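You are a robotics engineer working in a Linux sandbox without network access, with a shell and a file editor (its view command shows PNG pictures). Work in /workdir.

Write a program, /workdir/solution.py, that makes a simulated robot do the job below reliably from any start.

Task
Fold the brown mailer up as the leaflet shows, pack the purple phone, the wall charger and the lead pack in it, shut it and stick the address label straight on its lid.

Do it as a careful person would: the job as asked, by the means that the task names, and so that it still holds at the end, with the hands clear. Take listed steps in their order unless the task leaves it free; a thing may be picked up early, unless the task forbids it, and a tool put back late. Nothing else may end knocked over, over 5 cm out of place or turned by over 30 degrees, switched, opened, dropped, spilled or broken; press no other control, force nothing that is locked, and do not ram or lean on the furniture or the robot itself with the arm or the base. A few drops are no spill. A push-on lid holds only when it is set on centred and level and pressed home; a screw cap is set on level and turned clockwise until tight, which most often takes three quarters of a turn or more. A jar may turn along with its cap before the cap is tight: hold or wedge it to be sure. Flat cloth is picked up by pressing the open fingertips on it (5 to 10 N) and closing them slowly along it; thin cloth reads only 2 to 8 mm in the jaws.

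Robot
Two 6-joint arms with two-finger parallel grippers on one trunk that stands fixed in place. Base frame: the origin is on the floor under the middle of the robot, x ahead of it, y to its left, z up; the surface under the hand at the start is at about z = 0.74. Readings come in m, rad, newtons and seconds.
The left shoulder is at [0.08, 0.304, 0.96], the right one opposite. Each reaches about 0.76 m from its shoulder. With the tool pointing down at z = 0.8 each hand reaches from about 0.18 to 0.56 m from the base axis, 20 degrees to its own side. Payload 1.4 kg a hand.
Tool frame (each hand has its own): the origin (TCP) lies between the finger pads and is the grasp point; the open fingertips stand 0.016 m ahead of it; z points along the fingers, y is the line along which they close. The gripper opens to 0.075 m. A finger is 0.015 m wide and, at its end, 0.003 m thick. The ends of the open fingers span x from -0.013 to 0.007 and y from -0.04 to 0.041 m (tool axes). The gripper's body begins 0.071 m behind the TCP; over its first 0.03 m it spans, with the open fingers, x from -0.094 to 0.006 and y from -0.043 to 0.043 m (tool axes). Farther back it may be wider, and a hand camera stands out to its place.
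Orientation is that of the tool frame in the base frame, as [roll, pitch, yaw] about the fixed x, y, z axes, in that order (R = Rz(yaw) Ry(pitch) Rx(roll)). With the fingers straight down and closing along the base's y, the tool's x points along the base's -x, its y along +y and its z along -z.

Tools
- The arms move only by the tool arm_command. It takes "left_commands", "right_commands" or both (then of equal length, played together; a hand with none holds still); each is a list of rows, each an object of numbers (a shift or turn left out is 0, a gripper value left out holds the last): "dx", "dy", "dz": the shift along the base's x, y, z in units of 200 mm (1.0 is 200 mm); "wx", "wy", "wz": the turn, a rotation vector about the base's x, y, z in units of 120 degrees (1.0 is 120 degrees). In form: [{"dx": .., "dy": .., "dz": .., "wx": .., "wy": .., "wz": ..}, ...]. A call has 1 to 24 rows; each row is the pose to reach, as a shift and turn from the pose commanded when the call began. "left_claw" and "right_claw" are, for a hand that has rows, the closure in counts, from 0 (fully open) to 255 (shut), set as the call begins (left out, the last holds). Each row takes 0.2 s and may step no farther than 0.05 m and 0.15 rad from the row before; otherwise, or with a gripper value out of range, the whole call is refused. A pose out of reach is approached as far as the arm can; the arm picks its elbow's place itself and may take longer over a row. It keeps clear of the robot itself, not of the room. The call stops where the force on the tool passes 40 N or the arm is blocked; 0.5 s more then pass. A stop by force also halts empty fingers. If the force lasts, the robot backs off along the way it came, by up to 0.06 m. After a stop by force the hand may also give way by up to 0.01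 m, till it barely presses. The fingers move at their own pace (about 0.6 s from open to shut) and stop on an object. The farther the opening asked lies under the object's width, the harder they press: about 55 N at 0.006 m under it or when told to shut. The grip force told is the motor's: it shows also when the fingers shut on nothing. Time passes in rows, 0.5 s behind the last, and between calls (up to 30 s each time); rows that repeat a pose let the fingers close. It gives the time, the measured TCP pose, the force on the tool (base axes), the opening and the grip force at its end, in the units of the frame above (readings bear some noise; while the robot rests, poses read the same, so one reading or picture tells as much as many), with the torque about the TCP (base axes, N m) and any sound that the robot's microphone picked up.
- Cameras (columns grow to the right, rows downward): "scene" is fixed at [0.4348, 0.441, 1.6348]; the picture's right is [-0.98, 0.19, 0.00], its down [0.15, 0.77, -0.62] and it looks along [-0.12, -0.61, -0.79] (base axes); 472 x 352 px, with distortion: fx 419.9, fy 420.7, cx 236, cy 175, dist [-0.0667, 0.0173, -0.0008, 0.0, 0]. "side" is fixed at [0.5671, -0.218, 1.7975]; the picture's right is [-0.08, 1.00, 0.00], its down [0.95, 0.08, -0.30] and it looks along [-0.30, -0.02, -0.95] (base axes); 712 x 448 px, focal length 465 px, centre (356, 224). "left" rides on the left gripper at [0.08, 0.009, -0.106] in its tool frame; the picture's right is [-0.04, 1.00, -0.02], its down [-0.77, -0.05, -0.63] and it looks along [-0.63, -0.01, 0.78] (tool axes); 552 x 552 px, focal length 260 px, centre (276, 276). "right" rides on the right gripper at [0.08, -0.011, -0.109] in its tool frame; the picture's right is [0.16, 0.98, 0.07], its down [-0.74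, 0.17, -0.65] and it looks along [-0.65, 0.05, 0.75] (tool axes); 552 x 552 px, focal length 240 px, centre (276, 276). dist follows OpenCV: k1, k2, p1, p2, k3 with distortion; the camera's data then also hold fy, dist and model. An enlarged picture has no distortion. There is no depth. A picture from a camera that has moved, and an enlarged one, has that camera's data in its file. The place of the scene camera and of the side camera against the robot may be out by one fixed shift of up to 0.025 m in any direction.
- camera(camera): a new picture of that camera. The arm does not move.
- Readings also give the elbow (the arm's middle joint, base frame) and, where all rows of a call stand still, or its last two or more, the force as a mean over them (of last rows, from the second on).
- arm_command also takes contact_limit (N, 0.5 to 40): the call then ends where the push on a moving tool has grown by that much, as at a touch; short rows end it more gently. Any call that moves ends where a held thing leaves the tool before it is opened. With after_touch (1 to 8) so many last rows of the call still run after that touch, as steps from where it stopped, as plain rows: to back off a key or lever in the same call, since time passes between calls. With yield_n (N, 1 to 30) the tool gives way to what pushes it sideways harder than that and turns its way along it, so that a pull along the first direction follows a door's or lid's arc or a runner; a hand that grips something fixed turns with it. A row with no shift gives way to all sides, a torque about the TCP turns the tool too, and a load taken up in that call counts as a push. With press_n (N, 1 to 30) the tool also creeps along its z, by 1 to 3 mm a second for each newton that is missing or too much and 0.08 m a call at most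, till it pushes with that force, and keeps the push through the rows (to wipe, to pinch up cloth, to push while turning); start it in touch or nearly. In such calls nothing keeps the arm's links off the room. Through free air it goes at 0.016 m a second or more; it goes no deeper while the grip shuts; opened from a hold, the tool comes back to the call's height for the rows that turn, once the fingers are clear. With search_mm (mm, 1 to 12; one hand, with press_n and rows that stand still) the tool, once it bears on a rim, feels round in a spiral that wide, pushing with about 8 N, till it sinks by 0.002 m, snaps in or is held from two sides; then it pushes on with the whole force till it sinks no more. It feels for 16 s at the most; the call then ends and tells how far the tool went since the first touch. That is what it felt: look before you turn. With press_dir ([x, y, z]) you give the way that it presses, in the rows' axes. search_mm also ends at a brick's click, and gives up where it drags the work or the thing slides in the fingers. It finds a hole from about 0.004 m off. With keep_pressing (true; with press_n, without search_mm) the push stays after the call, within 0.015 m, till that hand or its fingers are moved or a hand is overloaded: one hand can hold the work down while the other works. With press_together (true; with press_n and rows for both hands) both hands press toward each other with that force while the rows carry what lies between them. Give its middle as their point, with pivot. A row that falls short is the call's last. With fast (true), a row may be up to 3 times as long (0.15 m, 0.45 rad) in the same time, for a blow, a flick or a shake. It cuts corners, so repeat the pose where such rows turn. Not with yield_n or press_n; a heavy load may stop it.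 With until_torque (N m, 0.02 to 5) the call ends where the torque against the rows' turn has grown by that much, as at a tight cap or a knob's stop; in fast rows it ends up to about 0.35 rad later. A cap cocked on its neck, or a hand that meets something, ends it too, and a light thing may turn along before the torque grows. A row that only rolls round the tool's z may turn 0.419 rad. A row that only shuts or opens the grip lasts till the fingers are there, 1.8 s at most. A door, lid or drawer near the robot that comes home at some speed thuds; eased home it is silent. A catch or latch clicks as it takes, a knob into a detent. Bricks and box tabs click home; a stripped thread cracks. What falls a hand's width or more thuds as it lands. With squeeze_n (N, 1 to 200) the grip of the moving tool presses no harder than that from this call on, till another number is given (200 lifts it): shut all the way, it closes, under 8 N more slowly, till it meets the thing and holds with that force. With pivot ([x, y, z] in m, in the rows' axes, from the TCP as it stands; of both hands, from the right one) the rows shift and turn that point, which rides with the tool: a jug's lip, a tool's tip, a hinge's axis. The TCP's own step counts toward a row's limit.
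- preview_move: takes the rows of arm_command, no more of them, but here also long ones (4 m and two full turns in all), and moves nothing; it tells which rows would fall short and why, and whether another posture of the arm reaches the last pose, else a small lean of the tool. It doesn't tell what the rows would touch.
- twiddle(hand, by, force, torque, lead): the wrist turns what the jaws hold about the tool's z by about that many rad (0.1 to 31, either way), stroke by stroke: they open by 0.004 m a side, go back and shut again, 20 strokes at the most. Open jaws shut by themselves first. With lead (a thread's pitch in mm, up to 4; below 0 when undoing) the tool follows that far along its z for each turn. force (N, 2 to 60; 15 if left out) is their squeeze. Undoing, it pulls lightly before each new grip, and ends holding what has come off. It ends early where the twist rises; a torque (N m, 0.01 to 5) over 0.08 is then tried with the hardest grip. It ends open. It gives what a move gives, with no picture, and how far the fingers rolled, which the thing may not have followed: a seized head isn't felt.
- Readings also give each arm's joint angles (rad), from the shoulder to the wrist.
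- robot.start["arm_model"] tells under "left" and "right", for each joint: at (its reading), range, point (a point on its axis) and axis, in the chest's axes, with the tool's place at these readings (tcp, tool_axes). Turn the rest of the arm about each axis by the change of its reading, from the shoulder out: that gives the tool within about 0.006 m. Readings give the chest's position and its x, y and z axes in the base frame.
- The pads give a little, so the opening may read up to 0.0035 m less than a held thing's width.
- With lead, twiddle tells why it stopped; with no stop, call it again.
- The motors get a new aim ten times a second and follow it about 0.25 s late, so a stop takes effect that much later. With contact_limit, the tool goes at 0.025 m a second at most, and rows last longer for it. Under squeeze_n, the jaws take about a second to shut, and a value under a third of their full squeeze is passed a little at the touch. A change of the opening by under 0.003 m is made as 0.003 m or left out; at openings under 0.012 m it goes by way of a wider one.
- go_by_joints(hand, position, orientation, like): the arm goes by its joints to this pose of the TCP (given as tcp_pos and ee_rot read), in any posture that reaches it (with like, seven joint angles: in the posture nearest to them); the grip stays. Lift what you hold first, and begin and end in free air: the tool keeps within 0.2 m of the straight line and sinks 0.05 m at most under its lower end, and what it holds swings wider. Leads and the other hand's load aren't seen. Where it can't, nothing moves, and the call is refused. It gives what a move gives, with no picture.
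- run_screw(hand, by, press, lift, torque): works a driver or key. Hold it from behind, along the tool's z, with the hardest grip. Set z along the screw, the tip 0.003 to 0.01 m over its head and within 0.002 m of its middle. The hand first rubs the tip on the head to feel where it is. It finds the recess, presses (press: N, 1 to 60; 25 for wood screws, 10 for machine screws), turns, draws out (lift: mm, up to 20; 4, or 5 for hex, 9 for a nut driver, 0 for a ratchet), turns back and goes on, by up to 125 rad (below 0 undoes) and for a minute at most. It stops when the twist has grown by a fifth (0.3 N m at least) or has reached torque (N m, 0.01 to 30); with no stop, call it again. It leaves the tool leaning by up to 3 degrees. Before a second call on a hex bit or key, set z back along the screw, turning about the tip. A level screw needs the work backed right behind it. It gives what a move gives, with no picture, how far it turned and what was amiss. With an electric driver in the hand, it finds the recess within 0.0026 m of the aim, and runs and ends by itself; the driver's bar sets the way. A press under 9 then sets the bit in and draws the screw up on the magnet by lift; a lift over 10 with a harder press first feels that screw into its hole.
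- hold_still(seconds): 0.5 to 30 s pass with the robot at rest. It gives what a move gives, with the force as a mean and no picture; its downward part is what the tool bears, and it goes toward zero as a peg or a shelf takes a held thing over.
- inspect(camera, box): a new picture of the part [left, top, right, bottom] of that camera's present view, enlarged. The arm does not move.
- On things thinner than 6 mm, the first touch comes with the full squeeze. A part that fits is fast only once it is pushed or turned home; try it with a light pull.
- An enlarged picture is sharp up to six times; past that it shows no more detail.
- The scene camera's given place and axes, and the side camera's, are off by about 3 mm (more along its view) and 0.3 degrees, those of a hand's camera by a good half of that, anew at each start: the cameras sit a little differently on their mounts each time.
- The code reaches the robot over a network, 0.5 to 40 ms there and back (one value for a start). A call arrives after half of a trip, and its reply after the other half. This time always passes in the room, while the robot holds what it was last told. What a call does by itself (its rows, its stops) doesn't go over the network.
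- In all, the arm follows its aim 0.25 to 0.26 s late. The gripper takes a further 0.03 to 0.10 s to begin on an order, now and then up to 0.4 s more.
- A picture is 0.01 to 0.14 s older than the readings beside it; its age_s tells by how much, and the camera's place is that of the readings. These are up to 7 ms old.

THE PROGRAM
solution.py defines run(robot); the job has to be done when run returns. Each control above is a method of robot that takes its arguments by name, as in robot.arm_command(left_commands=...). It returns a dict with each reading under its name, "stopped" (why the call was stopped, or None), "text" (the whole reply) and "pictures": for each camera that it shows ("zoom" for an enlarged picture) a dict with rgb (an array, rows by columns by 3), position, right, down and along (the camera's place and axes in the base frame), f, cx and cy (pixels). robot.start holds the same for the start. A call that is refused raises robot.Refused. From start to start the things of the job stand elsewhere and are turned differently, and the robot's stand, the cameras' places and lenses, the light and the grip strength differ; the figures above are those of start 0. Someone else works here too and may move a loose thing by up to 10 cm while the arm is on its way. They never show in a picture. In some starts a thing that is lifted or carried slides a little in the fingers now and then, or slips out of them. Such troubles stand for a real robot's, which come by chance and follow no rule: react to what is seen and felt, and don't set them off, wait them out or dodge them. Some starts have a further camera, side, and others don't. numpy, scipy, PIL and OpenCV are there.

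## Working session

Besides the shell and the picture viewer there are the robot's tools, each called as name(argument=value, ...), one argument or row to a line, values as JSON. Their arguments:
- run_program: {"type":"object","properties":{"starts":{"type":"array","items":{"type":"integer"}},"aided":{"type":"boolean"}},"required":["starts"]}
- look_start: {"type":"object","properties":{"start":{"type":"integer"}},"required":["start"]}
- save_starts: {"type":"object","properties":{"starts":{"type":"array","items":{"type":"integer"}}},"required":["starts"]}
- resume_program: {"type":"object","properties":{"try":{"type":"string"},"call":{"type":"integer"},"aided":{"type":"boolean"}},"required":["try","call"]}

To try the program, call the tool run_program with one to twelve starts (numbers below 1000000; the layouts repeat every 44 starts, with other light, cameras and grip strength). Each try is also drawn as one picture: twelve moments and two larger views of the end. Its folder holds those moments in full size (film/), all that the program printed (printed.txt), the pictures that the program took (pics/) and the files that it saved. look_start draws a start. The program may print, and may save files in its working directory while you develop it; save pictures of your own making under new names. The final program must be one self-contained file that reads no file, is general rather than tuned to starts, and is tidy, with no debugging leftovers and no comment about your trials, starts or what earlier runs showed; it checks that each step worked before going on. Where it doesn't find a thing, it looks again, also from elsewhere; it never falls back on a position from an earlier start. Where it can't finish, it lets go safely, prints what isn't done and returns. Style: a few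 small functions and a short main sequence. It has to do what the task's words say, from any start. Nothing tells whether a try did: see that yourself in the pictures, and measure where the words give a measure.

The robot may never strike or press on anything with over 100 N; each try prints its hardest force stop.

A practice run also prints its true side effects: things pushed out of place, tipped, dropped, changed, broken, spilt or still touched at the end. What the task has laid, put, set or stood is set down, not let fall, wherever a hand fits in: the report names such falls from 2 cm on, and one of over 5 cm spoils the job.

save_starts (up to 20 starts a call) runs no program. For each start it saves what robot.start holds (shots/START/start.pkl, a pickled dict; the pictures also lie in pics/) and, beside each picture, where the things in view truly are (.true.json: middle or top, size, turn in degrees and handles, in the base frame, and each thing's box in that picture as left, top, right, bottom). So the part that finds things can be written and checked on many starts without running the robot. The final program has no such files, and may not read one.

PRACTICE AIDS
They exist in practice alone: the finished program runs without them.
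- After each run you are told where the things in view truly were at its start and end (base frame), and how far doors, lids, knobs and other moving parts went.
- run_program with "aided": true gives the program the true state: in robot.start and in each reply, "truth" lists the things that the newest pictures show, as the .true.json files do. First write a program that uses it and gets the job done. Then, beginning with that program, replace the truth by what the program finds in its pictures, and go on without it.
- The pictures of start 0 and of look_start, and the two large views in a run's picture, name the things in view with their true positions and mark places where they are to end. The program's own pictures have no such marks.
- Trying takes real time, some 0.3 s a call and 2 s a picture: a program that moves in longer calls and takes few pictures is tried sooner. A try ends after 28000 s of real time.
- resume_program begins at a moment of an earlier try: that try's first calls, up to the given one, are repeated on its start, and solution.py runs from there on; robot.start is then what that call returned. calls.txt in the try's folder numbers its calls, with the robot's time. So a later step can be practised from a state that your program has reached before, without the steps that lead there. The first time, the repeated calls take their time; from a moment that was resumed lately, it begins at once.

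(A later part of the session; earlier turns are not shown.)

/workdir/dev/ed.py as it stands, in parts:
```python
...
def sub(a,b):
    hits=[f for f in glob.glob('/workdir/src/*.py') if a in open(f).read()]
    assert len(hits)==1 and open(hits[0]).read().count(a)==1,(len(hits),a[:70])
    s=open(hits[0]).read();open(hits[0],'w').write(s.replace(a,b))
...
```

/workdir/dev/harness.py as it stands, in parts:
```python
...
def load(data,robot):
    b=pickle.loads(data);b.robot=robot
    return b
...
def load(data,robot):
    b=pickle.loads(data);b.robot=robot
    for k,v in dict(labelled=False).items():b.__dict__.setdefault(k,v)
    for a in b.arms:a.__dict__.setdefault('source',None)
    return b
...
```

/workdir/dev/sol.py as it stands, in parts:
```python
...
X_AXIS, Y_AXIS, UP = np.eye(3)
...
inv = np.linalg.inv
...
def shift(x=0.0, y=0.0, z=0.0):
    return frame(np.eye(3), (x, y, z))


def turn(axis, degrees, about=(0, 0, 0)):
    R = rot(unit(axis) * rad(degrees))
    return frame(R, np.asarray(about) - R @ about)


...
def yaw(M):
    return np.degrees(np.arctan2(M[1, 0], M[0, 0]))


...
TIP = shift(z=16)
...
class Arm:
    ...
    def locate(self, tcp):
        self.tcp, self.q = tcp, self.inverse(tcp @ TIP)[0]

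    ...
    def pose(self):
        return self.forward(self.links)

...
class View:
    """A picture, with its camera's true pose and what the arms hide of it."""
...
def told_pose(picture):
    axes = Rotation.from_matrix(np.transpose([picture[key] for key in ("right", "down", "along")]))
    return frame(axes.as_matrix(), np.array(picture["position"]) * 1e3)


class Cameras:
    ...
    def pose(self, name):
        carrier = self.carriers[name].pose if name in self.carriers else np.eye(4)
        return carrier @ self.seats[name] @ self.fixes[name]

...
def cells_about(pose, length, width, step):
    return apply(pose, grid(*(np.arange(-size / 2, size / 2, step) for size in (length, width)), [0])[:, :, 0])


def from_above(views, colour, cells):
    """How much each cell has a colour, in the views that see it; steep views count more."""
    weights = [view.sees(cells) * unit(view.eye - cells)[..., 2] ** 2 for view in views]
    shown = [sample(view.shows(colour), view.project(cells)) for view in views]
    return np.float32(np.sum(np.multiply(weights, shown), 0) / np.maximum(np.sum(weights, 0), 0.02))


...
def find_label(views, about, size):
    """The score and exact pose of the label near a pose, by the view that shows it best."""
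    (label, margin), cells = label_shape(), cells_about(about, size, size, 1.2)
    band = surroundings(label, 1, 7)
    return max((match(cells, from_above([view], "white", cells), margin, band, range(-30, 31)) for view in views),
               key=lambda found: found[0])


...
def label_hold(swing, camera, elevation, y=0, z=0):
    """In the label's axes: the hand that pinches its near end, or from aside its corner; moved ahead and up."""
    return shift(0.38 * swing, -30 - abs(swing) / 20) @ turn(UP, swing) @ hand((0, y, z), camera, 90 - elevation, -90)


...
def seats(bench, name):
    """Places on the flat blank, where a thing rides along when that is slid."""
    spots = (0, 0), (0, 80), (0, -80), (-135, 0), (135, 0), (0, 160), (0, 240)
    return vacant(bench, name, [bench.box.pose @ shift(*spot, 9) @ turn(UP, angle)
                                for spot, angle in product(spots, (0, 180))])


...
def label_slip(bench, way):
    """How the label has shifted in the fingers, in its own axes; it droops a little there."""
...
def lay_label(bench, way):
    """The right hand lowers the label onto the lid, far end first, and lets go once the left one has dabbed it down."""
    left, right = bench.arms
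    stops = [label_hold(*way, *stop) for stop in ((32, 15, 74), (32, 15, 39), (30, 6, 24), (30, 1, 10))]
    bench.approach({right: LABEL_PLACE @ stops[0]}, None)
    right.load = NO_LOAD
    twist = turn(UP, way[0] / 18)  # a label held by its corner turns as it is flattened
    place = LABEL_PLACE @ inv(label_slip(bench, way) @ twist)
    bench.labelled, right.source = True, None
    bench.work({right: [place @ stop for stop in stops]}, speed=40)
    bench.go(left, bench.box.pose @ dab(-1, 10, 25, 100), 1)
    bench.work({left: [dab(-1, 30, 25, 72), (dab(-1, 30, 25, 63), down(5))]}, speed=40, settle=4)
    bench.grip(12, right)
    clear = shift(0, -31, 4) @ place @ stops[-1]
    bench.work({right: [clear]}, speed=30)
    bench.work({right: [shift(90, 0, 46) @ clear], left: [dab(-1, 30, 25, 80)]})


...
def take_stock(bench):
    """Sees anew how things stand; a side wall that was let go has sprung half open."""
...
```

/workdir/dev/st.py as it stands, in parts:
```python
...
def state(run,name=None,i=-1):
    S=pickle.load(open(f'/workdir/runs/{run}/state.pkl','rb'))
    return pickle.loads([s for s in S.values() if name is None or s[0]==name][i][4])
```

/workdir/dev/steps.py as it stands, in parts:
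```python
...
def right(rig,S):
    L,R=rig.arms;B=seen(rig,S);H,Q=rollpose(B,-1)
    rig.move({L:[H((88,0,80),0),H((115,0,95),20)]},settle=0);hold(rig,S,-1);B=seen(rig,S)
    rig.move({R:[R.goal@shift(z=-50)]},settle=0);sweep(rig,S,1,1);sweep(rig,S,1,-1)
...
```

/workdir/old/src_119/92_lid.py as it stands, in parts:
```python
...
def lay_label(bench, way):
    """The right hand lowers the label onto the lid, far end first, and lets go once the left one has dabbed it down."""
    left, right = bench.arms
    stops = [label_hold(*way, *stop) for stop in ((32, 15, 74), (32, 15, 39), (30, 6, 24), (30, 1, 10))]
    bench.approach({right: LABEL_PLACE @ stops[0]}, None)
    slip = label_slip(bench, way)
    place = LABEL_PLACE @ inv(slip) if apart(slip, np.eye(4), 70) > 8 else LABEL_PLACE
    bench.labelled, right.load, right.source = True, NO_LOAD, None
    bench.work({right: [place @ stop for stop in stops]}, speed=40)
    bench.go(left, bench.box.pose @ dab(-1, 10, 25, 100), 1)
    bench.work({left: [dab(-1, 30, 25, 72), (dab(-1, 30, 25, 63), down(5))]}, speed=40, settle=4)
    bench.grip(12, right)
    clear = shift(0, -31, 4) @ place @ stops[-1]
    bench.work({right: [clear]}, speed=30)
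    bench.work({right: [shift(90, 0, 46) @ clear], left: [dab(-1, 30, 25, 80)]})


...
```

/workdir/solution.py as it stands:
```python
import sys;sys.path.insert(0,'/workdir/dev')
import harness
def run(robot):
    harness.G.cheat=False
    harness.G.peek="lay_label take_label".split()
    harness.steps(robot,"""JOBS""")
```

```bash
cd /workdir && grep -E "moved|carry" runs/131_start660/log.txt | cut -c1-130 | head -24; cat dev/st.py | cut -c1-250; sed -n '/^class View/,/^def /p;/^class Cameras/,/^def /p' src/3_cameras.py; ./show match from_above label_shape
```

```text
#73 relocate/carry8 |r g75/0 f0 0 1 p-194 49 5
#74 relocate/carry11 |r g48/16 f0 0 0 p-194 50 4
#75 relocate/carry13 |r g48/16 f0 0 0 p-195 52 37
#77 relocate/carry17 |r g48/17 f0 1 -2 p264 122 3
#78 relocate/carry19 |r g62/0 f0 0 -1 p264 126 2
#79 relocate/carry20 |r g62/0 f0 0 0 p264 125 39
#87 relocate/carry8 |l g75/0 f-1 -1 1 p-163 299 3
#88 relocate/carry11 |l g45/0 f-1 -1 2 p-160 298 4
#89 relocate/carry11 |l g34/14 f0 0 0 p-161 300 7
#90 relocate/carry13 |l g34/15 f-1 -1 2 p-159 298 37
#92 relocate/carry17 |l g34/16 f1 1 -2 p-1 -5 6
#93 relocate/carry19 |l g48/0 f0 0 -2 p-2 -5 3
#94 relocate/carry20 |l g48/0 f0 0 0 p1 -3 40
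NEAR 102 relocate/carry8 5
#102 relocate/carry8 |r g74/0 f0 0 0 p-31 367 4
NEAR 103 relocate/carry11 5
#103 relocate/carry11 |r g49/11 f0 0 1 p-34 367 5
#104 relocate/carry13 |r g49/11 f1 -1 1 p-35 368 41
#106 relocate/carry17 |r g49/8 f-2 1 -7 p5 73 7
#107 relocate/carry19 |r g63/0 f-2 1 -6 p4 72 7
#108 relocate/carry20 |r g63/0 f0 0 -1 p0 81 40
#118 moved wall charger 367 -25 761
#118 moved lead pack 439 -47 761
#134 moved wall charger 394 11 761
from harness import *
import sol
def state(run,name=None,i=-1):
    S=pickle.load(open(f'/workdir/runs/{run}/state.pkl','rb'))
    return pickle.loads([s for s in S.values() if name is None or s[0]==name][i][4])
class View:
    """A picture, with its camera's true pose and what the arms hide of it."""

    def __init__(self, picture, pose, palette, balls):
        self.pose, self.focal = pose, picture["f"]
        self.eye = pose[:3, 3]
        self.centre = np.array([picture["cx"], picture["cy"]]) - 0.5
        self.rgb = cv2.GaussianBlur(np.float32(picture["rgb"]), (0, 0), 0.7) + 8
        self.paint(*palette)
        rows, columns = self.card.shape
        pixels = grid(np.arange(0, rows + 4, 4), np.arange(0, columns + 4, 4))[..., ::-1]
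        rays = unit(np.insert(pixels - self.centre, 2, self.focal, -1))
        self.sight = np.full(rays.shape[:2], 1e4, np.float32)
        for centre, radius in zip(apply(inv(pose), balls[0]), balls[1] + 3):
            if norm(centre) > radius + 8:
                covered = rays @ centre > np.sqrt(centre @ centre - radius ** 2)
                self.sight[covered] = np.minimum(self.sight[covered], norm(centre) - radius)
        self.sight = cv2.erode(self.sight, np.ones((3, 3)), borderValue=0)

    def paint(self, tint, mat):
        """Takes the camera's tint out of all but burnt-out pixels, and notes the mat's colour if that is known."""
        glare = np.clip((self.rgb.min(2, keepdims=True) - 235) / 20, 0, 1)
        self.tones, self.mat = (np.log(self.rgb) - np.float32(tint)) * (1 - glare) + 0.5 * glare, mat
        self.card = self.shows("card")

    def palette(self, card, mat):
        """The camera's tint and the mat's colour, from points on the card and on the mat."""
        card, mat = (np.median(sample(np.log(self.rgb), self.project(points)), 0) for points in (card, mat))
        return card - CARD_TONES, chroma_of(mat - card + CARD_TONES)

    def shows(self, kind):
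        """For each pixel, how well it has this colour (0 to 1)."""
        (_, green, blue), chroma = np.moveaxis(self.tones, -1, 0), chroma_of(self.tones)
        if kind == "thing":
            return np.clip(1 - self.card - self.shows("mat"), 0, 1)
        if kind in ("white", "pale"):
            light = blue + (0.05 if kind == "white" else 0.7)
            return np.clip(np.minimum((0.2 - np.abs(chroma)) * 12, light * 6), 0, 1)
        if kind == "dark":
            return np.clip(np.minimum((0.3 - np.abs(chroma - 0.15j)) * 12, (-0.2 - green) * 6), 0, 1)
        hue, tolerance, saturation = HUES[kind]
        if self.mat and kind == "mat":
            hue, tolerance = np.angle(self.mat, deg=True), 28
        error = np.abs(np.angle(chroma * np.exp(-1j * rad(hue)), deg=True))
        fit = np.minimum((tolerance - error) / 16, (np.abs(chroma) - saturation) * 12)
        if self.mat and kind == "lead pack":
            fit = np.minimum(fit, (np.abs(chroma - self.mat) - 0.27) * 8)
        return np.float32(np.clip(0.5 + fit, 0, 1))

    def project(self, points):
        local = (points - self.eye) @ self.pose[:3, :3]
        return self.centre + self.focal * local[..., :2] / np.maximum(local[..., 2:], 1)

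    def sees(self, points):
        rays = self.eye - points
        free = sample(self.sight, self.project(points) / 4) > norm(rays, axis=-1)
        for height in (790, 850):
            share = np.clip((height - points[..., 2:]) / np.maximum(rays[..., 2:], 1), 0, 1)
            free &= (np.abs(points + share * rays)[..., :2] > BEAM[:2]).any(-1)
        return free

    def card_edges(self, points, along, across, bare, radius):
        """Looks across expected edges of card for real ones: how far off they are, and how clear.

        bare tells for each whether no other card should lie behind it.
        """
        ticks = np.arange(-14, 15)
        steps = np.maximum(radius / 11, 0.8 * norm(points - self.eye, axis=1) / self.focal)[:, None]
        spots = points[:, None] + (ticks * steps)[..., None] * across[:, None]
        lanes = [self.project(spots + k * along[:, None]) for k in (-1.2, 0, 1.2)]
        rgb, card = (np.mean([sample(image, lane) for lane in lanes], 0) for image in (self.rgb, self.card))
        slope = norm(rgb[:, 3:-1] - rgb[:, 1:-3], axis=2)
        before, peak, after = slope[:, :-2], slope[:, 1:-1], slope[:, 2:]
        misses = (ticks[3:-3] + 0.5 * (after - before) / np.maximum(2 * peak - before - after, 1e-3)) * steps
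        clear = np.clip(peak / norm(rgb[:, 3:-3] + 10, axis=2) * 12 - 0.4, 0, 1) * (peak >= np.maximum(before, after))
        free = self.sees(spots)
        clear *= card[:, :-6] * (1 - card[:, 6:] * bare[:, None]) * free[:, :-6] * free[:, 6:]
        clear *= np.clip(1 - (misses / np.maximum(radius, 2 * steps)) ** 2 / 1.5, 0, 1)
        best = np.arange(len(points)), clear.argmax(1)
        return misses[best], clear[best]


def told_pose(picture):
class Cameras:
    """Takes pictures and puts right what the cameras' data are out by."""

    def __init__(self, rig):
        self.rig = rig
        self.first = rig.robot.start["pictures"]
        self.carriers = {arm.name: arm for arm in rig.arms}
        self.fixed = [name for name in self.first if name not in self.carriers]
        self.trusted = list(self.first)
        self.palettes = {name: (np.zeros(3), None) for name in self.first}
        self.fixes = {name: np.eye(4) for name in self.first}
        self.seats = {name: told_pose(picture) for name, picture in self.first.items()}
        for name, arm in self.carriers.items():
            self.seats[name] = inv(arm.tcp @ TIP) @ self.seats[name]

    def pose(self, name):
        carrier = self.carriers[name].pose if name in self.carriers else np.eye(4)
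        return carrier @ self.seats[name] @ self.fixes[name]

    def look(self, name, points=None):
        """A new view, enlarged on the given points."""
        first = self.first[name]
        size = np.array(first["rgb"].shape[1::-1])
        low, high = 0 * size, size
        if points is not None:
            local = apply(inv(self.pose(name)), points)
            pixels = (first["cx"], first["cy"]) + first["f"] * local[:, :2] / np.maximum(local[:, 2:], 1)
            low = np.clip(pixels.min(0) - 16, 0, size - 40)
            high = np.clip(pixels.max(0) + 16, low + 40, size)
        picture = self.rig.robot.inspect(camera=name, box=[int(v) for v in (*low, *high)])["pictures"]["zoom"]
        if name in self.carriers:
            self.carriers[name].locate(told_pose(picture) @ inv(TIP @ self.seats[name]))
        balls = [np.concatenate(parts) for parts in zip(*(arm.balls(arm.q, arm.gap) for arm in self.rig.arms))]
        return View(picture, self.pose(name), self.palettes[name], balls)

    def views(self, points, afar=False):
        """New views from all cameras, or only from the fixed ones; these are enlarged on the points."""
        return [self.look(name, points if name in self.fixed else None)
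                for name in self.trusted if name in self.fixed or not afar]


def match(cells, evidence, inside, outside, angles, allowed=True):
    """The score and pose at which evidence is highest inside a shape and lowest outside it."""
    x, y = cells[1, 0] - cells[0, 0], cells[0, 1] - cells[0, 0]
    axes = unit(np.array([x, y, np.cross(x, y)])).T
    reach = int(norm(np.vstack([inside, outside]), axis=1).max() / norm(x)) + 1
    best = (-np.inf, None)
    for angle in angles:
        kernel = np.zeros((2 * reach + 1,) * 2, np.float32)
        for points, sign in ((inside, 1), (outside, -1)):
            at = apply(turn(UP, angle), points)[:, :2] / norm(x) + reach + 0.5
            np.add.at(kernel, tuple(np.int32(at.T)), sign / len(points))
        scores = cv2.filter2D(np.float32(evidence), -1, kernel, borderType=cv2.BORDER_CONSTANT)
        _, score, _, at = cv2.minMaxLoc(scores * allowed)
        if score > best[0]:
            best = score, frame(axes, cells[at[::-1]]) @ turn(UP, angle)
    return best

def from_above(views, colour, cells):
    """How much each cell has a colour, in the views that see it; steep views count more."""
    weights = [view.sees(cells) * unit(view.eye - cells)[..., 2] ** 2 for view in views]
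    shown = [sample(view.shows(colour), view.project(cells)) for view in views]
    return np.float32(np.sum(np.multiply(weights, shown), 0) / np.maximum(np.sum(weights, 0), 0.02))

def label_shape():
    """Points that fill the label, and those of its white margin."""
    label = block(np.eye(4), 59, 84, 0, step=1)
    return label, label[(np.abs(label[:, :2]) > (24, 37)).any(1)]
```

```bash
cd /workdir && cat runs/130_start673/pics/757_zoom.json | tr -d ' \n' | cut -c1-400; echo; sed -n '/^def steps/,$p' dev/harness.py | cut -c1-260; ./show told_pose; cat > /tmp/t.py <<'E'
from st import *
import json
b=state('131_start673','press_lid');C=b.cameras
def pic(n):
    f=f'/workdir/runs/130_start673/pics/{n}_zoom';d=json.load(open(f+'.json'));d['rgb']=cv2.imread(f+'.png')[...,::-1];return d
P=dict(zip(C.trusted,map(pic,(754,755,756,757))));print(C.trusted,P['side'].keys())
for n,a in C.carriers.items():a.locate(told_pose(P[n])@inv(TIP@C.seats[n]));a.aim=a.q
b.right.gap=0
balls=[np.concatenate(p) for p in zip(*(a.balls(a.q,a.gap) for a in b.arms))]
V={n:View(P[n],C.pose(n),C.palettes[n],balls) for n in P}
ims=[]
for way in((52,0),):
  for E in (b.right.pose@inv(label_hold(*way,0))@turn(X_AXIS,-5,(0,-20,0)),b.right.pose@inv(label_hold(*way,-4)),b.right.pose@inv(label_hold(*way,0))):
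    for n,v in V.items():
        s,L=sol.find_label([v],E,170);D=inv(E)@L;print(n,round(s,2),D[:2,3].round(),round(yaw(D)),end=' | ')
        ims.append(cv2.resize(from_above([v],'white',cells_about(E,170,170,1.2)),None,fx=1.5,fy=1.5))
    print()
cv2.imwrite('/tmp/m.png',np.vstack([np.hstack(ims[i:i+4]) for i in(0,4)])*255)
E
./py /tmp/t.py
```

```text
{"position":[0.0326,-0.1122,1.7593],"right":[-0.0895,-0.996,0.0],"down":[-0.9472,0.0851,-0.3091],"along":[0.3079,-0.0277,-0.951],"f":1870.8,"cx":608.4,"cy":341.3,"age_s":0.109}

def steps(robot,text):
    text=text.replace('ALL',ALL).replace('PREP',PREP);b=begin(robot);open('new','w')
    try:
        for s in text.split(';'):
            s=s.strip();name,*args=s.split(' ',1);t=time.time()
            eval(f"{name}(b,{''.join(args)})",vars(sol),dict(b=b));save(b,s);print(f'== #{G.moved} {s} t{G.t:.0f} {tstate()}')
    except Trouble as e:print('TROUBLE',G.moved,e);save(b,'trouble')
    except Exception:print(traceback.format_exc()[-700:])
def views_of(run,look):
    fs=sorted((f for f in glob.glob(f'/workdir/runs/{run}/pics/*.png') if '/000_' not in f),key=lambda f:int(os.path.basename(f).split('_')[0]))
    return [View(dict(p,rgb=cv2.imread(fs[p['n']])[:,:,::-1]),*a) for p,*a in look['views']]
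def looks_of(run):return pickle.load(open(f'/workdir/runs/{run}/looks.pkl','rb'))
def load(data,robot):
    b=pickle.loads(data);b.robot=robot
    for k,v in dict(labelled=False).items():b.__dict__.setdefault(k,v)
    for a in b.arms:a.__dict__.setdefault('source',None)
    return b
def verdict():
    if 'brown mailer' not in G.truth:return
    B=inv(tpose());o=[]
    for n in('purple phone','lead pack','wall charger','address label'):
        if n in G.truth:P=B@tpose(n);o.append(f"{n.split()[-1][:5]} {fmt([*P[:3,3],yaw(P)])}"+(f" t{G.truth[n]['tilt']}" if G.truth[n].get('tilt',0)>3 else ''))
    print('END',f't{G.t:.0f}',' | '.join(o),'|',fmt(tangles()[1:]))
def JOBS(b,first=0,last=9):
    # the real main sequence, with a saved state after each step
    def logged(f):
        def g(b):
            try:f(b)
            except (Trouble,b.robot.Refused):print('TROUBLE in',f.__name__,G.moved,end=' ');save(b,'trouble');raise
            save(b,f.__name__);print(f'== #{G.moved} {f.__name__} t{G.t:.0f} {tstate()}')
        return g
    for name,fs in list(JOB.items())[first:last]:
        if not achieve(b,tuple(map(logged,fs))):print('GAVE UP',name);break
    verdict()
sol.JOBS=JOBS
_load=load
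def load(data,robot):
    b=_load(data,robot)
    if b.box:b.box.__dict__.setdefault('latched',b.__dict__.get('latched',[]))
    return b
@wrap(sol,'calibrate')
def _(f,cameras,sightings,blank):
    r=cameras.rig.robot;cameras.rig.robot=None
    pickle.dump((cameras,sightings,blank,G.__dict__.get('sights')),open(f'cal{G.calls}.pkl','wb'));cameras.rig.robot=r;G.sights=[]
    return f(cameras,sightings,blank)
@wrap(sol,'fit_blank')
def _(f,view,pose):
    P=f(view,pose);G.sights.append((view.args,pose,P,[(a.q,a.aim,a.wanted) for a in G.bench.arms] if G.bench else None));return P
@wrap(sol,'locate_blank')
def _(f,b):
    G.bench=b;return f(b)
def EXP(b,name):
    exec(open(f'/workdir/dev/{name}.py').read(),{**globals(),**vars(sol),'bench':b,'G':G})
sol.EXP=EXP
def wall(side):
    a=tangles();o,t,i=(a[part(p,side)] for p in('outer','top','inner'));P=apply(fold('inner',o,t,i),(219.4,0,MID))
    return f"o{o:.1f} t{t:.1f} i{i:.1f} tab {P[0]:.1f} {P[2]:.1f} fe{a[part('front_ear',side)]:.1f} be{a[part('back_ear',side)]:.1f}"
_views_of=views_of
def views_of(run,look):
    # older runs saved a bare tint
    look=dict(look,views=[(p,P,t if isinstance(t,tuple) else(t,None),b) for p,P,t,b in look['views']]);V=_views_of(run,look)
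    for v in V:
        if v.mat is None:m=v.shows('mat')>.5;z=chroma_of(v.tones[m]);z=z[abs(z)>.25];v.mat=np.median(z.real)+1j*np.median(z.imag) if len(z)>99 else None
    return V
_load2=load
def load(data,robot):
    b=_load2(data,robot);C=b.cameras
    if not hasattr(C,'palettes'):C.palettes={n:(t,None) for n,t in C.tints.items()}
    return b
_begin=begin
def begin(robot):
    # /workdir/dev/force = "run statename": borrow that state for a resume in mid-step
    f='/workdir/dev/force'
    if not os.path.exists(f) or robot.start['t']==0:return _begin(robot)
    run,name=open(f).read().split(None,1);sys.stdout=open('log.txt','w',buffering=1);now=robot.start;robot=Robot(robot)
    _,G.calls,G.W,tr,data=[v for v in pickle.load(open(f'/workdir/runs/{run}/state.pkl','rb')).values() if v[0]==name.strip()][-1]
    G.moved=G.calls;G.truth={**tr,**G.truth};b=load(data,robot);old=[a.q for a in b.arms];b.take(now)
    for a,q in zip(b.arms,old):
        if np.abs(a.q-q).max()>.05:a.wanted=a.aim=a.q;a.push=NO_PUSH;b.restate(a,a.tcp)
    return b
def told_pose(picture):
    axes = Rotation.from_matrix(np.transpose([picture[key] for key in ("right", "down", "along")]))
    return frame(axes.as_matrix(), np.array(picture["position"]) * 1e3)

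['left', 'right', 'scene', 'side'] dict_keys(['position', 'right', 'down', 'along', 'f', 'cx', 'cy', 'age_s', 'rgb'])
#0 LABEL0 0.45 398 -16 -163
left 0.45 [-18. -12.] -14 | #0 LABEL1 0.11 447 -29 -158
right 0.11 [-69. -26.] -19 | #0 LABEL2 0.55 382 -27 -167
scene 0.55 [  1. -23.] -11 | #0 LABEL3 0.28 382 -35 -173
side 0.28 [  3. -31.] -5 | 
#0 LABEL4 0.41 398 -17 -163
left 0.41 [-17. -13.] -14 | #0 LABEL5 0.15 423 21 -169
right 0.15 [-50.  25.] -8 | #0 LABEL6 0.49 382 -28 -168
scene 0.49 [  3. -24.] -9 | #0 LABEL7 0.30 383 -35 -172
side 0.3 [  3. -31.] -5 | 
#0 LABEL8 0.42 401 -21 -166
left 0.42 [-20. -17.] -12 | #0 LABEL9 0.14 405 64 -145
right 0.14 [-42.  75.] -30 | #0 LABEL10 0.52 383 -30 -169
scene 0.52 [  1. -26.] -9 | #0 LABEL11 0.33 390 -8 -168
side 0.33 [-11.  -2.] -10 | [ WARN:0@2.264] global loadsave.cpp:1063 imwrite_ Unsupported depth image for selected encoder is fallbacked to CV_8U.
```

```bash
cd /workdir && sed -i 's/for way in((52,0),)/for way in((40,0),)/' /tmp/t.py && ./py /tmp/t.py 2>&1 | sed -E 's/#0 LABEL.*//' | tr -d '\n'; ./py - <<'E'
from st import *
b=state('131_start673','press_lid');C=b.cameras
import json
for r in('130','131'):
    for c in('side','scene','right'):print(r,c,json.load(open(f'/workdir/runs/{r}_start673/pics/000_{c}.json'))['position'])
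E
```

```text
[ WARN:0@2.309] global loadsave.cpp:1063 imwrite_ Unsupported depth image for selected encoder is fallbacked to CV_8U.['left', 'right', 'scene', 'side'] dict_keys(['position', 'right', 'down', 'along', 'f', 'cx', 'cy', 'age_s', 'rgb'])left 0.45 [-17.  -3.] -26 | right 0.1 [-42.  54.] -25 | scene 0.54 [  0. -19.] -22 | side 0.29 [ -1. -27.] -17 | left 0.4 [-17.  -5.] -26 | right 0.16 [-43.  40.] -20 | scene 0.49 [  0. -19.] -21 | side 0.3 [ -1. -27.] -16 | left 0.41 [-13.   9.] -25 | right 0.16 [ 45. -78.] -19 | scene 0.51 [ -1. -21.] -21 | side 0.34 [-8.  5.] -20 | 130 side [0.0326, -0.1122, 1.7593]
130 scene [0.1259, 0.9378, 1.5816]
130 right [0.232, -0.124, 1.0696]
131 side [0.0326, -0.1122, 1.7593]
131 scene [0.1259, 0.9378, 1.5816]
131 right [0.232, -0.124, 1.0696]
```

View /tmp/m.png

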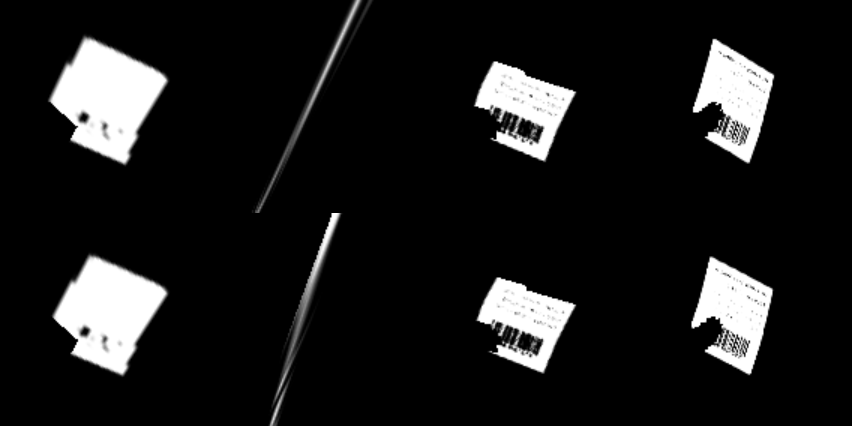

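```bash
cd /workdir && sed -i 's/for way in((40,0),)/for way in((52,180),)/; s/label_hold(\*way,0))):/label_hold(*way,-8))):/' /tmp/t.py && ./py /tmp/t.py 2>&1 | sed -E 's/#0 LABEL.*//' | tr -d '\n'
```

```text
[ WARN:0@2.329] global loadsave.cpp:1063 imwrite_ Unsupported depth image for selected encoder is fallbacked to CV_8U.['left', 'right', 'scene', 'side'] dict_keys(['position', 'right', 'down', 'along', 'f', 'cx', 'cy', 'age_s', 'rgb'])left 0.53 [-13. -13.] 23 | right 0.2 [ -6. -59.] 29 | scene 0.39 [  0. -32.] 20 | side 0.64 [ -2. -13.] 24 | left 0.63 [-8. -9.] 21 | right 0.17 [ -1. -69.] 28 | scene 0.48 [  4. -30.] 21 | side 0.73 [ -5. -11.] 21 | left 0.61 [-6. -5.] 19 | right 0.19 [  6. -85.] 23 | scene 0.52 [  4. -27.] 19 | side 0.73 [-8. -5.] 22 | 
```

View /tmp/m.png

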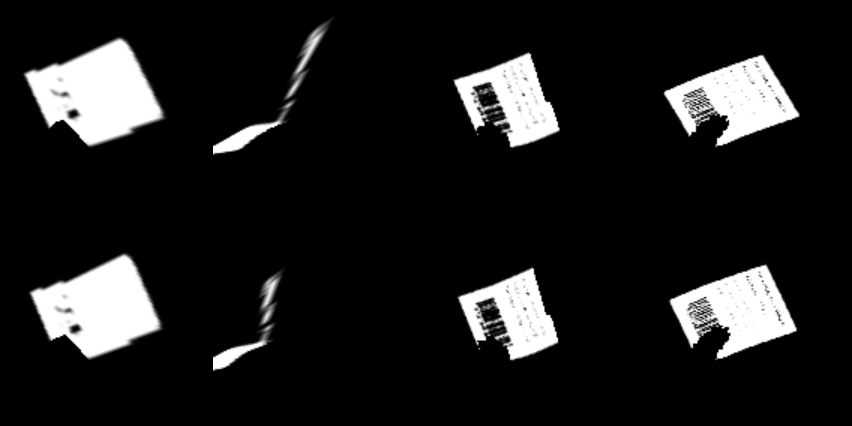

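```bash
cd /workdir && ./py - <<'E'
from ed import *
sub('''    twist = turn(UP, way[0] / 18)  # a label held by its corner turns as it is flattened
    place = LABEL_PLACE @ inv(label_slip(bench, way) @ twist)
''','''    slip = label_slip(bench, way)
    twist = turn(UP, (way[0] - yaw(slip)) / 18)  # a label held by its corner turns as it is flattened
    place = LABEL_PLACE @ inv(slip @ twist)
''')
E
cat > dev/x3.py <<'E'
bench.packed=['phone','charger'];bench.items={'lead pack':shift(683+G.W[0],-227+G.W[1],bench.table+8)}
bench.box.pose=bench.spots['packing'];take_stock(bench)
E
echo "131_start660 fold_right_side" > dev/force; ./do "EXP 'x3';JOBS 2,3" "" "rake"
```

```text
(no output)
```

resume_program(
  try="130_start660",
  call=559,
  aided=true,
)

```text
start 660: the program ran to its end; ended at 923 s after 63 calls; force stops 0; side effects: none; picture: runs/132_start660/film.png
truly, at the start (base frame, m): brown mailer middle [0.249, -0.142, 0.751], turned -99.0 degrees; purple phone middle [0.326, 0.041, 0.759], turned -117.0 degrees; brown mailer inside top [0.253, -0.143, 0.752], turned -99.0 degrees; wall charger middle [0.565, -0.019, 0.758], turned 119.0 degrees; lead pack middle [0.619, -0.162, 0.758], turned 68.0 degrees; address label middle [0.164, -0.503, 0.825], turned -114.0 degrees; brown mailer right back ear middle [0.314, -0.268, 0.751], turned to 0.0 degrees (shut 90.0, open 0.0); brown mailer right outer wall middle [0.229, -0.263, 0.751], turned to -0.0 degrees (shut 90.0, open 0.0); brown mailer right wall top middle [0.223, -0.295, 0.751], turned to -0.0 degrees (shut 90.0, open 0.0); brown mailer right inner wall middle [0.218, -0.328, 0.751], turned to -0.0 degrees (shut 90.0, open 0.0); brown mailer right lid wing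 middle [0.403, -0.275, 0.751], turned to 0.0 degrees (shut 90.0, open 0.0); brown mailer right front ear middle [0.146, -0.24, 0.751], turned to -0.0 degrees (shut 90.0, open 0.0); brown mailer back wall middle [0.335, -0.156, 0.751], turned to 0.0 degrees (shut 90.0, open 0.0); brown mailer lid middle [0.419, -0.17, 0.751], turned to -0.0 degrees (shut 90.0, open 0.0); brown mailer front wall middle [0.163, -0.128, 0.751], turned to -0.0 degrees (shut 90.0, open 0.0); label feeder middle [0.201, -0.519, 0.787], turned -114.0 degrees
truly, at the end (base frame, m): brown mailer middle [0.374, 0.007, 0.751], turned -89.0 degrees; purple phone middle [0.376, 0.006, 0.759], turned -179.0 degrees; brown mailer inside top [0.378, 0.007, 0.752], turned -89.0 degrees; wall charger middle [0.375, 0.013, 0.775], turned 91.0 degrees; lead pack middle [0.379, 0.004, 0.791], turned -89.0 degrees; address label middle [0.164, -0.503, 0.825], turned -114.0 degrees; brown mailer lid middle [0.444, 0.009, 0.866], turned to -13.1 degrees (shut 90.0, open 0.0); brown mailer back wall middle [0.431, 0.008, 0.782], turned to 89.3 degrees (shut 90.0, open 0.0); brown mailer right wall top middle [0.376, -0.081, 0.813], turned to 87.3 degrees (shut 90.0, open 0.0); brown mailer front wall middle [0.318, 0.006, 0.782], turned to 89.2 degrees (shut 90.0, open 0.0); brown mailer left wall top middle [0.372, 0.096, 0.813], turned to 88.7 degrees (shut 90.0, open 0.0); brown mailer right inner wall middle [0.376, -0.079, 0.783], turned to 93.0 degrees (shut 90.0, open 0.0); brown mailer left inner wall middle [0.373, 0.093, 0.783], turned to 90.6 degrees (shut 90.0, open 0.0); brown mailer right outer wall middle [0.376, -0.084, 0.782], turned to 89.6 degrees (shut 90.0, open 0.0); brown mailer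 left outer wall middle [0.372, 0.098, 0.782], turned to 89.6 degrees (shut 90.0, open 0.0); brown mailer left back ear middle [0.404, 0.096, 0.781], turned to 89.5 degrees (shut 90.0, open 0.0)
truly, parts that move: brown mailer right back ear turns from 90 (shut) to 0 (open) degrees: 0 at the start, -5.8 to 149.4 on the way, 89.5 at the end; brown mailer right outer wall turns from 90 (shut) to 0 (open) degrees: -0 at the start, -0 to 90.4 on the way, 89.6 at the end; brown mailer right wall top turns from 90 (shut) to 0 (open) degrees: -0 at the start, -0 to 104 on the way, 87.3 at the end; brown mailer right inner wall turns from 90 (shut) to 0 (open) degrees: -0 at the start, -0.1 to 108.2 on the way, 93 at the end; brown mailer right lid wing turns from 90 (shut) to 0 (open) degrees: 0 at the start, -1.5 to 1.2 on the way, -0.5 at the end; brown mailer right front ear turns from 90 (shut) to 0 (open) degrees: -0 at the start, -12.5 to 154.6 on the way, 89.5 at the end; brown mailer back wall turns from 90 (shut) to 0 (open) degrees: 0 at the start, -2.4 to 148.3 on the way, 89.3 at the end; brown mailer lid turns from 90 (shut) to 0 (open) degrees: -0 at the start, -31.2 to 4.7 on the way, -13.1 at the end
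```

```bash
cd /workdir && rm dev/force; cut -c1-140 runs/132_start660/log.txt | head -40; cp -r src old/src_132; ./build; cp dev/sol.py solution.py; awk 'length>120' solution.py; grep -n "print(" solution.py
```

```text
#494 /take_stock6 LOOK0 [382 4 -89] F=89 B=89 L=-13 rfe=90 lfe=90 rbe=90 lbe=90 lw=-12 ro=90 lo=90 rt=87 lt=89 ri=93 li=91 : e2 -2 -0  q0.69
#498 ITEM2 lead  0.25 e-227 -291 23
#498 ITEM3 lead  0.75 e5 0 2
== #490 EXP 'x3' t841 [382 4 -89] 
#499 pack/place_at4 [382 4 -89] |l g20/0 f0 0 0 p-247 -86 273
#500 pack/place_at4 |l g34/0 f0 0 0 p-247 -87 273
#501 pack/place_at4 |l g34/0 f0 0 0 p-247 -87 273
#506 relocate/rake26 |r g0/42 f0 0 4 p251 -96 269
#512 ITEM4 lead  0.03 e166 -113 -4
#512 ITEM5 lead  0.50 e3 -1 -1
#515 relocate/rake30 |r g0/43 f0 3 -3 p201 243 41
#519 ITEM6 lead  0.74 e3 0 1
#525 ITEM7 lead  0.73 e3 0 1
#526 relocate/carry8 |r g75/0 f-1 1 0 p180 222 -0
#527 relocate/carry11 |r g49/9 f-1 0 1 p180 222 0
#528 relocate/carry13 |r g49/8 f-1 0 0 p180 223 34
#531 relocate/carry17 |r g48/9 f0 1 1 p444 -58 1
#532 relocate/carry19 |r g62/0 f1 1 -1 p441 -64 2
#533 relocate/carry20 |r g62/0 f0 0 5 p444 -55 33
#538 achieve/pack10 LOOK8 [382 4 -89] : e2 -1 -0  q0.74 ~
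#543 ITEM9 lead  0.66 e3 -2 -0
#544 pack/carry8 |r g75/0 f-2 0 1 p447 -58 -1
#545 pack/carry11 |r g47/12 f-2 0 1 p448 -58 -1
#546 pack/carry13 |r g47/11 f-2 -1 3 p449 -54 33
#549 pack/carry17 |r g47/10 f-1 0 -4 p4 6 34
#550 pack/carry19 |r g61/0 f0 -1 -1 p3 6 26
#551 pack/carry20 |r g61/0 f0 -1 0 p2 8 88
== #551 pack t923 [382 4 -89] 
END t923 phone 1 2 8 -90 | pack 3 5 40 -0 | charg -6 1 24 180 | label 506 -219 74 -25 | 89 89 -13 0 90 90 90 90 -0 -12 90 90 87 89 93 91
== #551 JOBS 2,3 t923 [382 4 -89] 
2265:            print(f"While letting go: {trouble}")
2289:            print(f"Trouble: {trouble}")
2298:    print("Not done: " + ", ".join(undone) if undone else "Done.")
```

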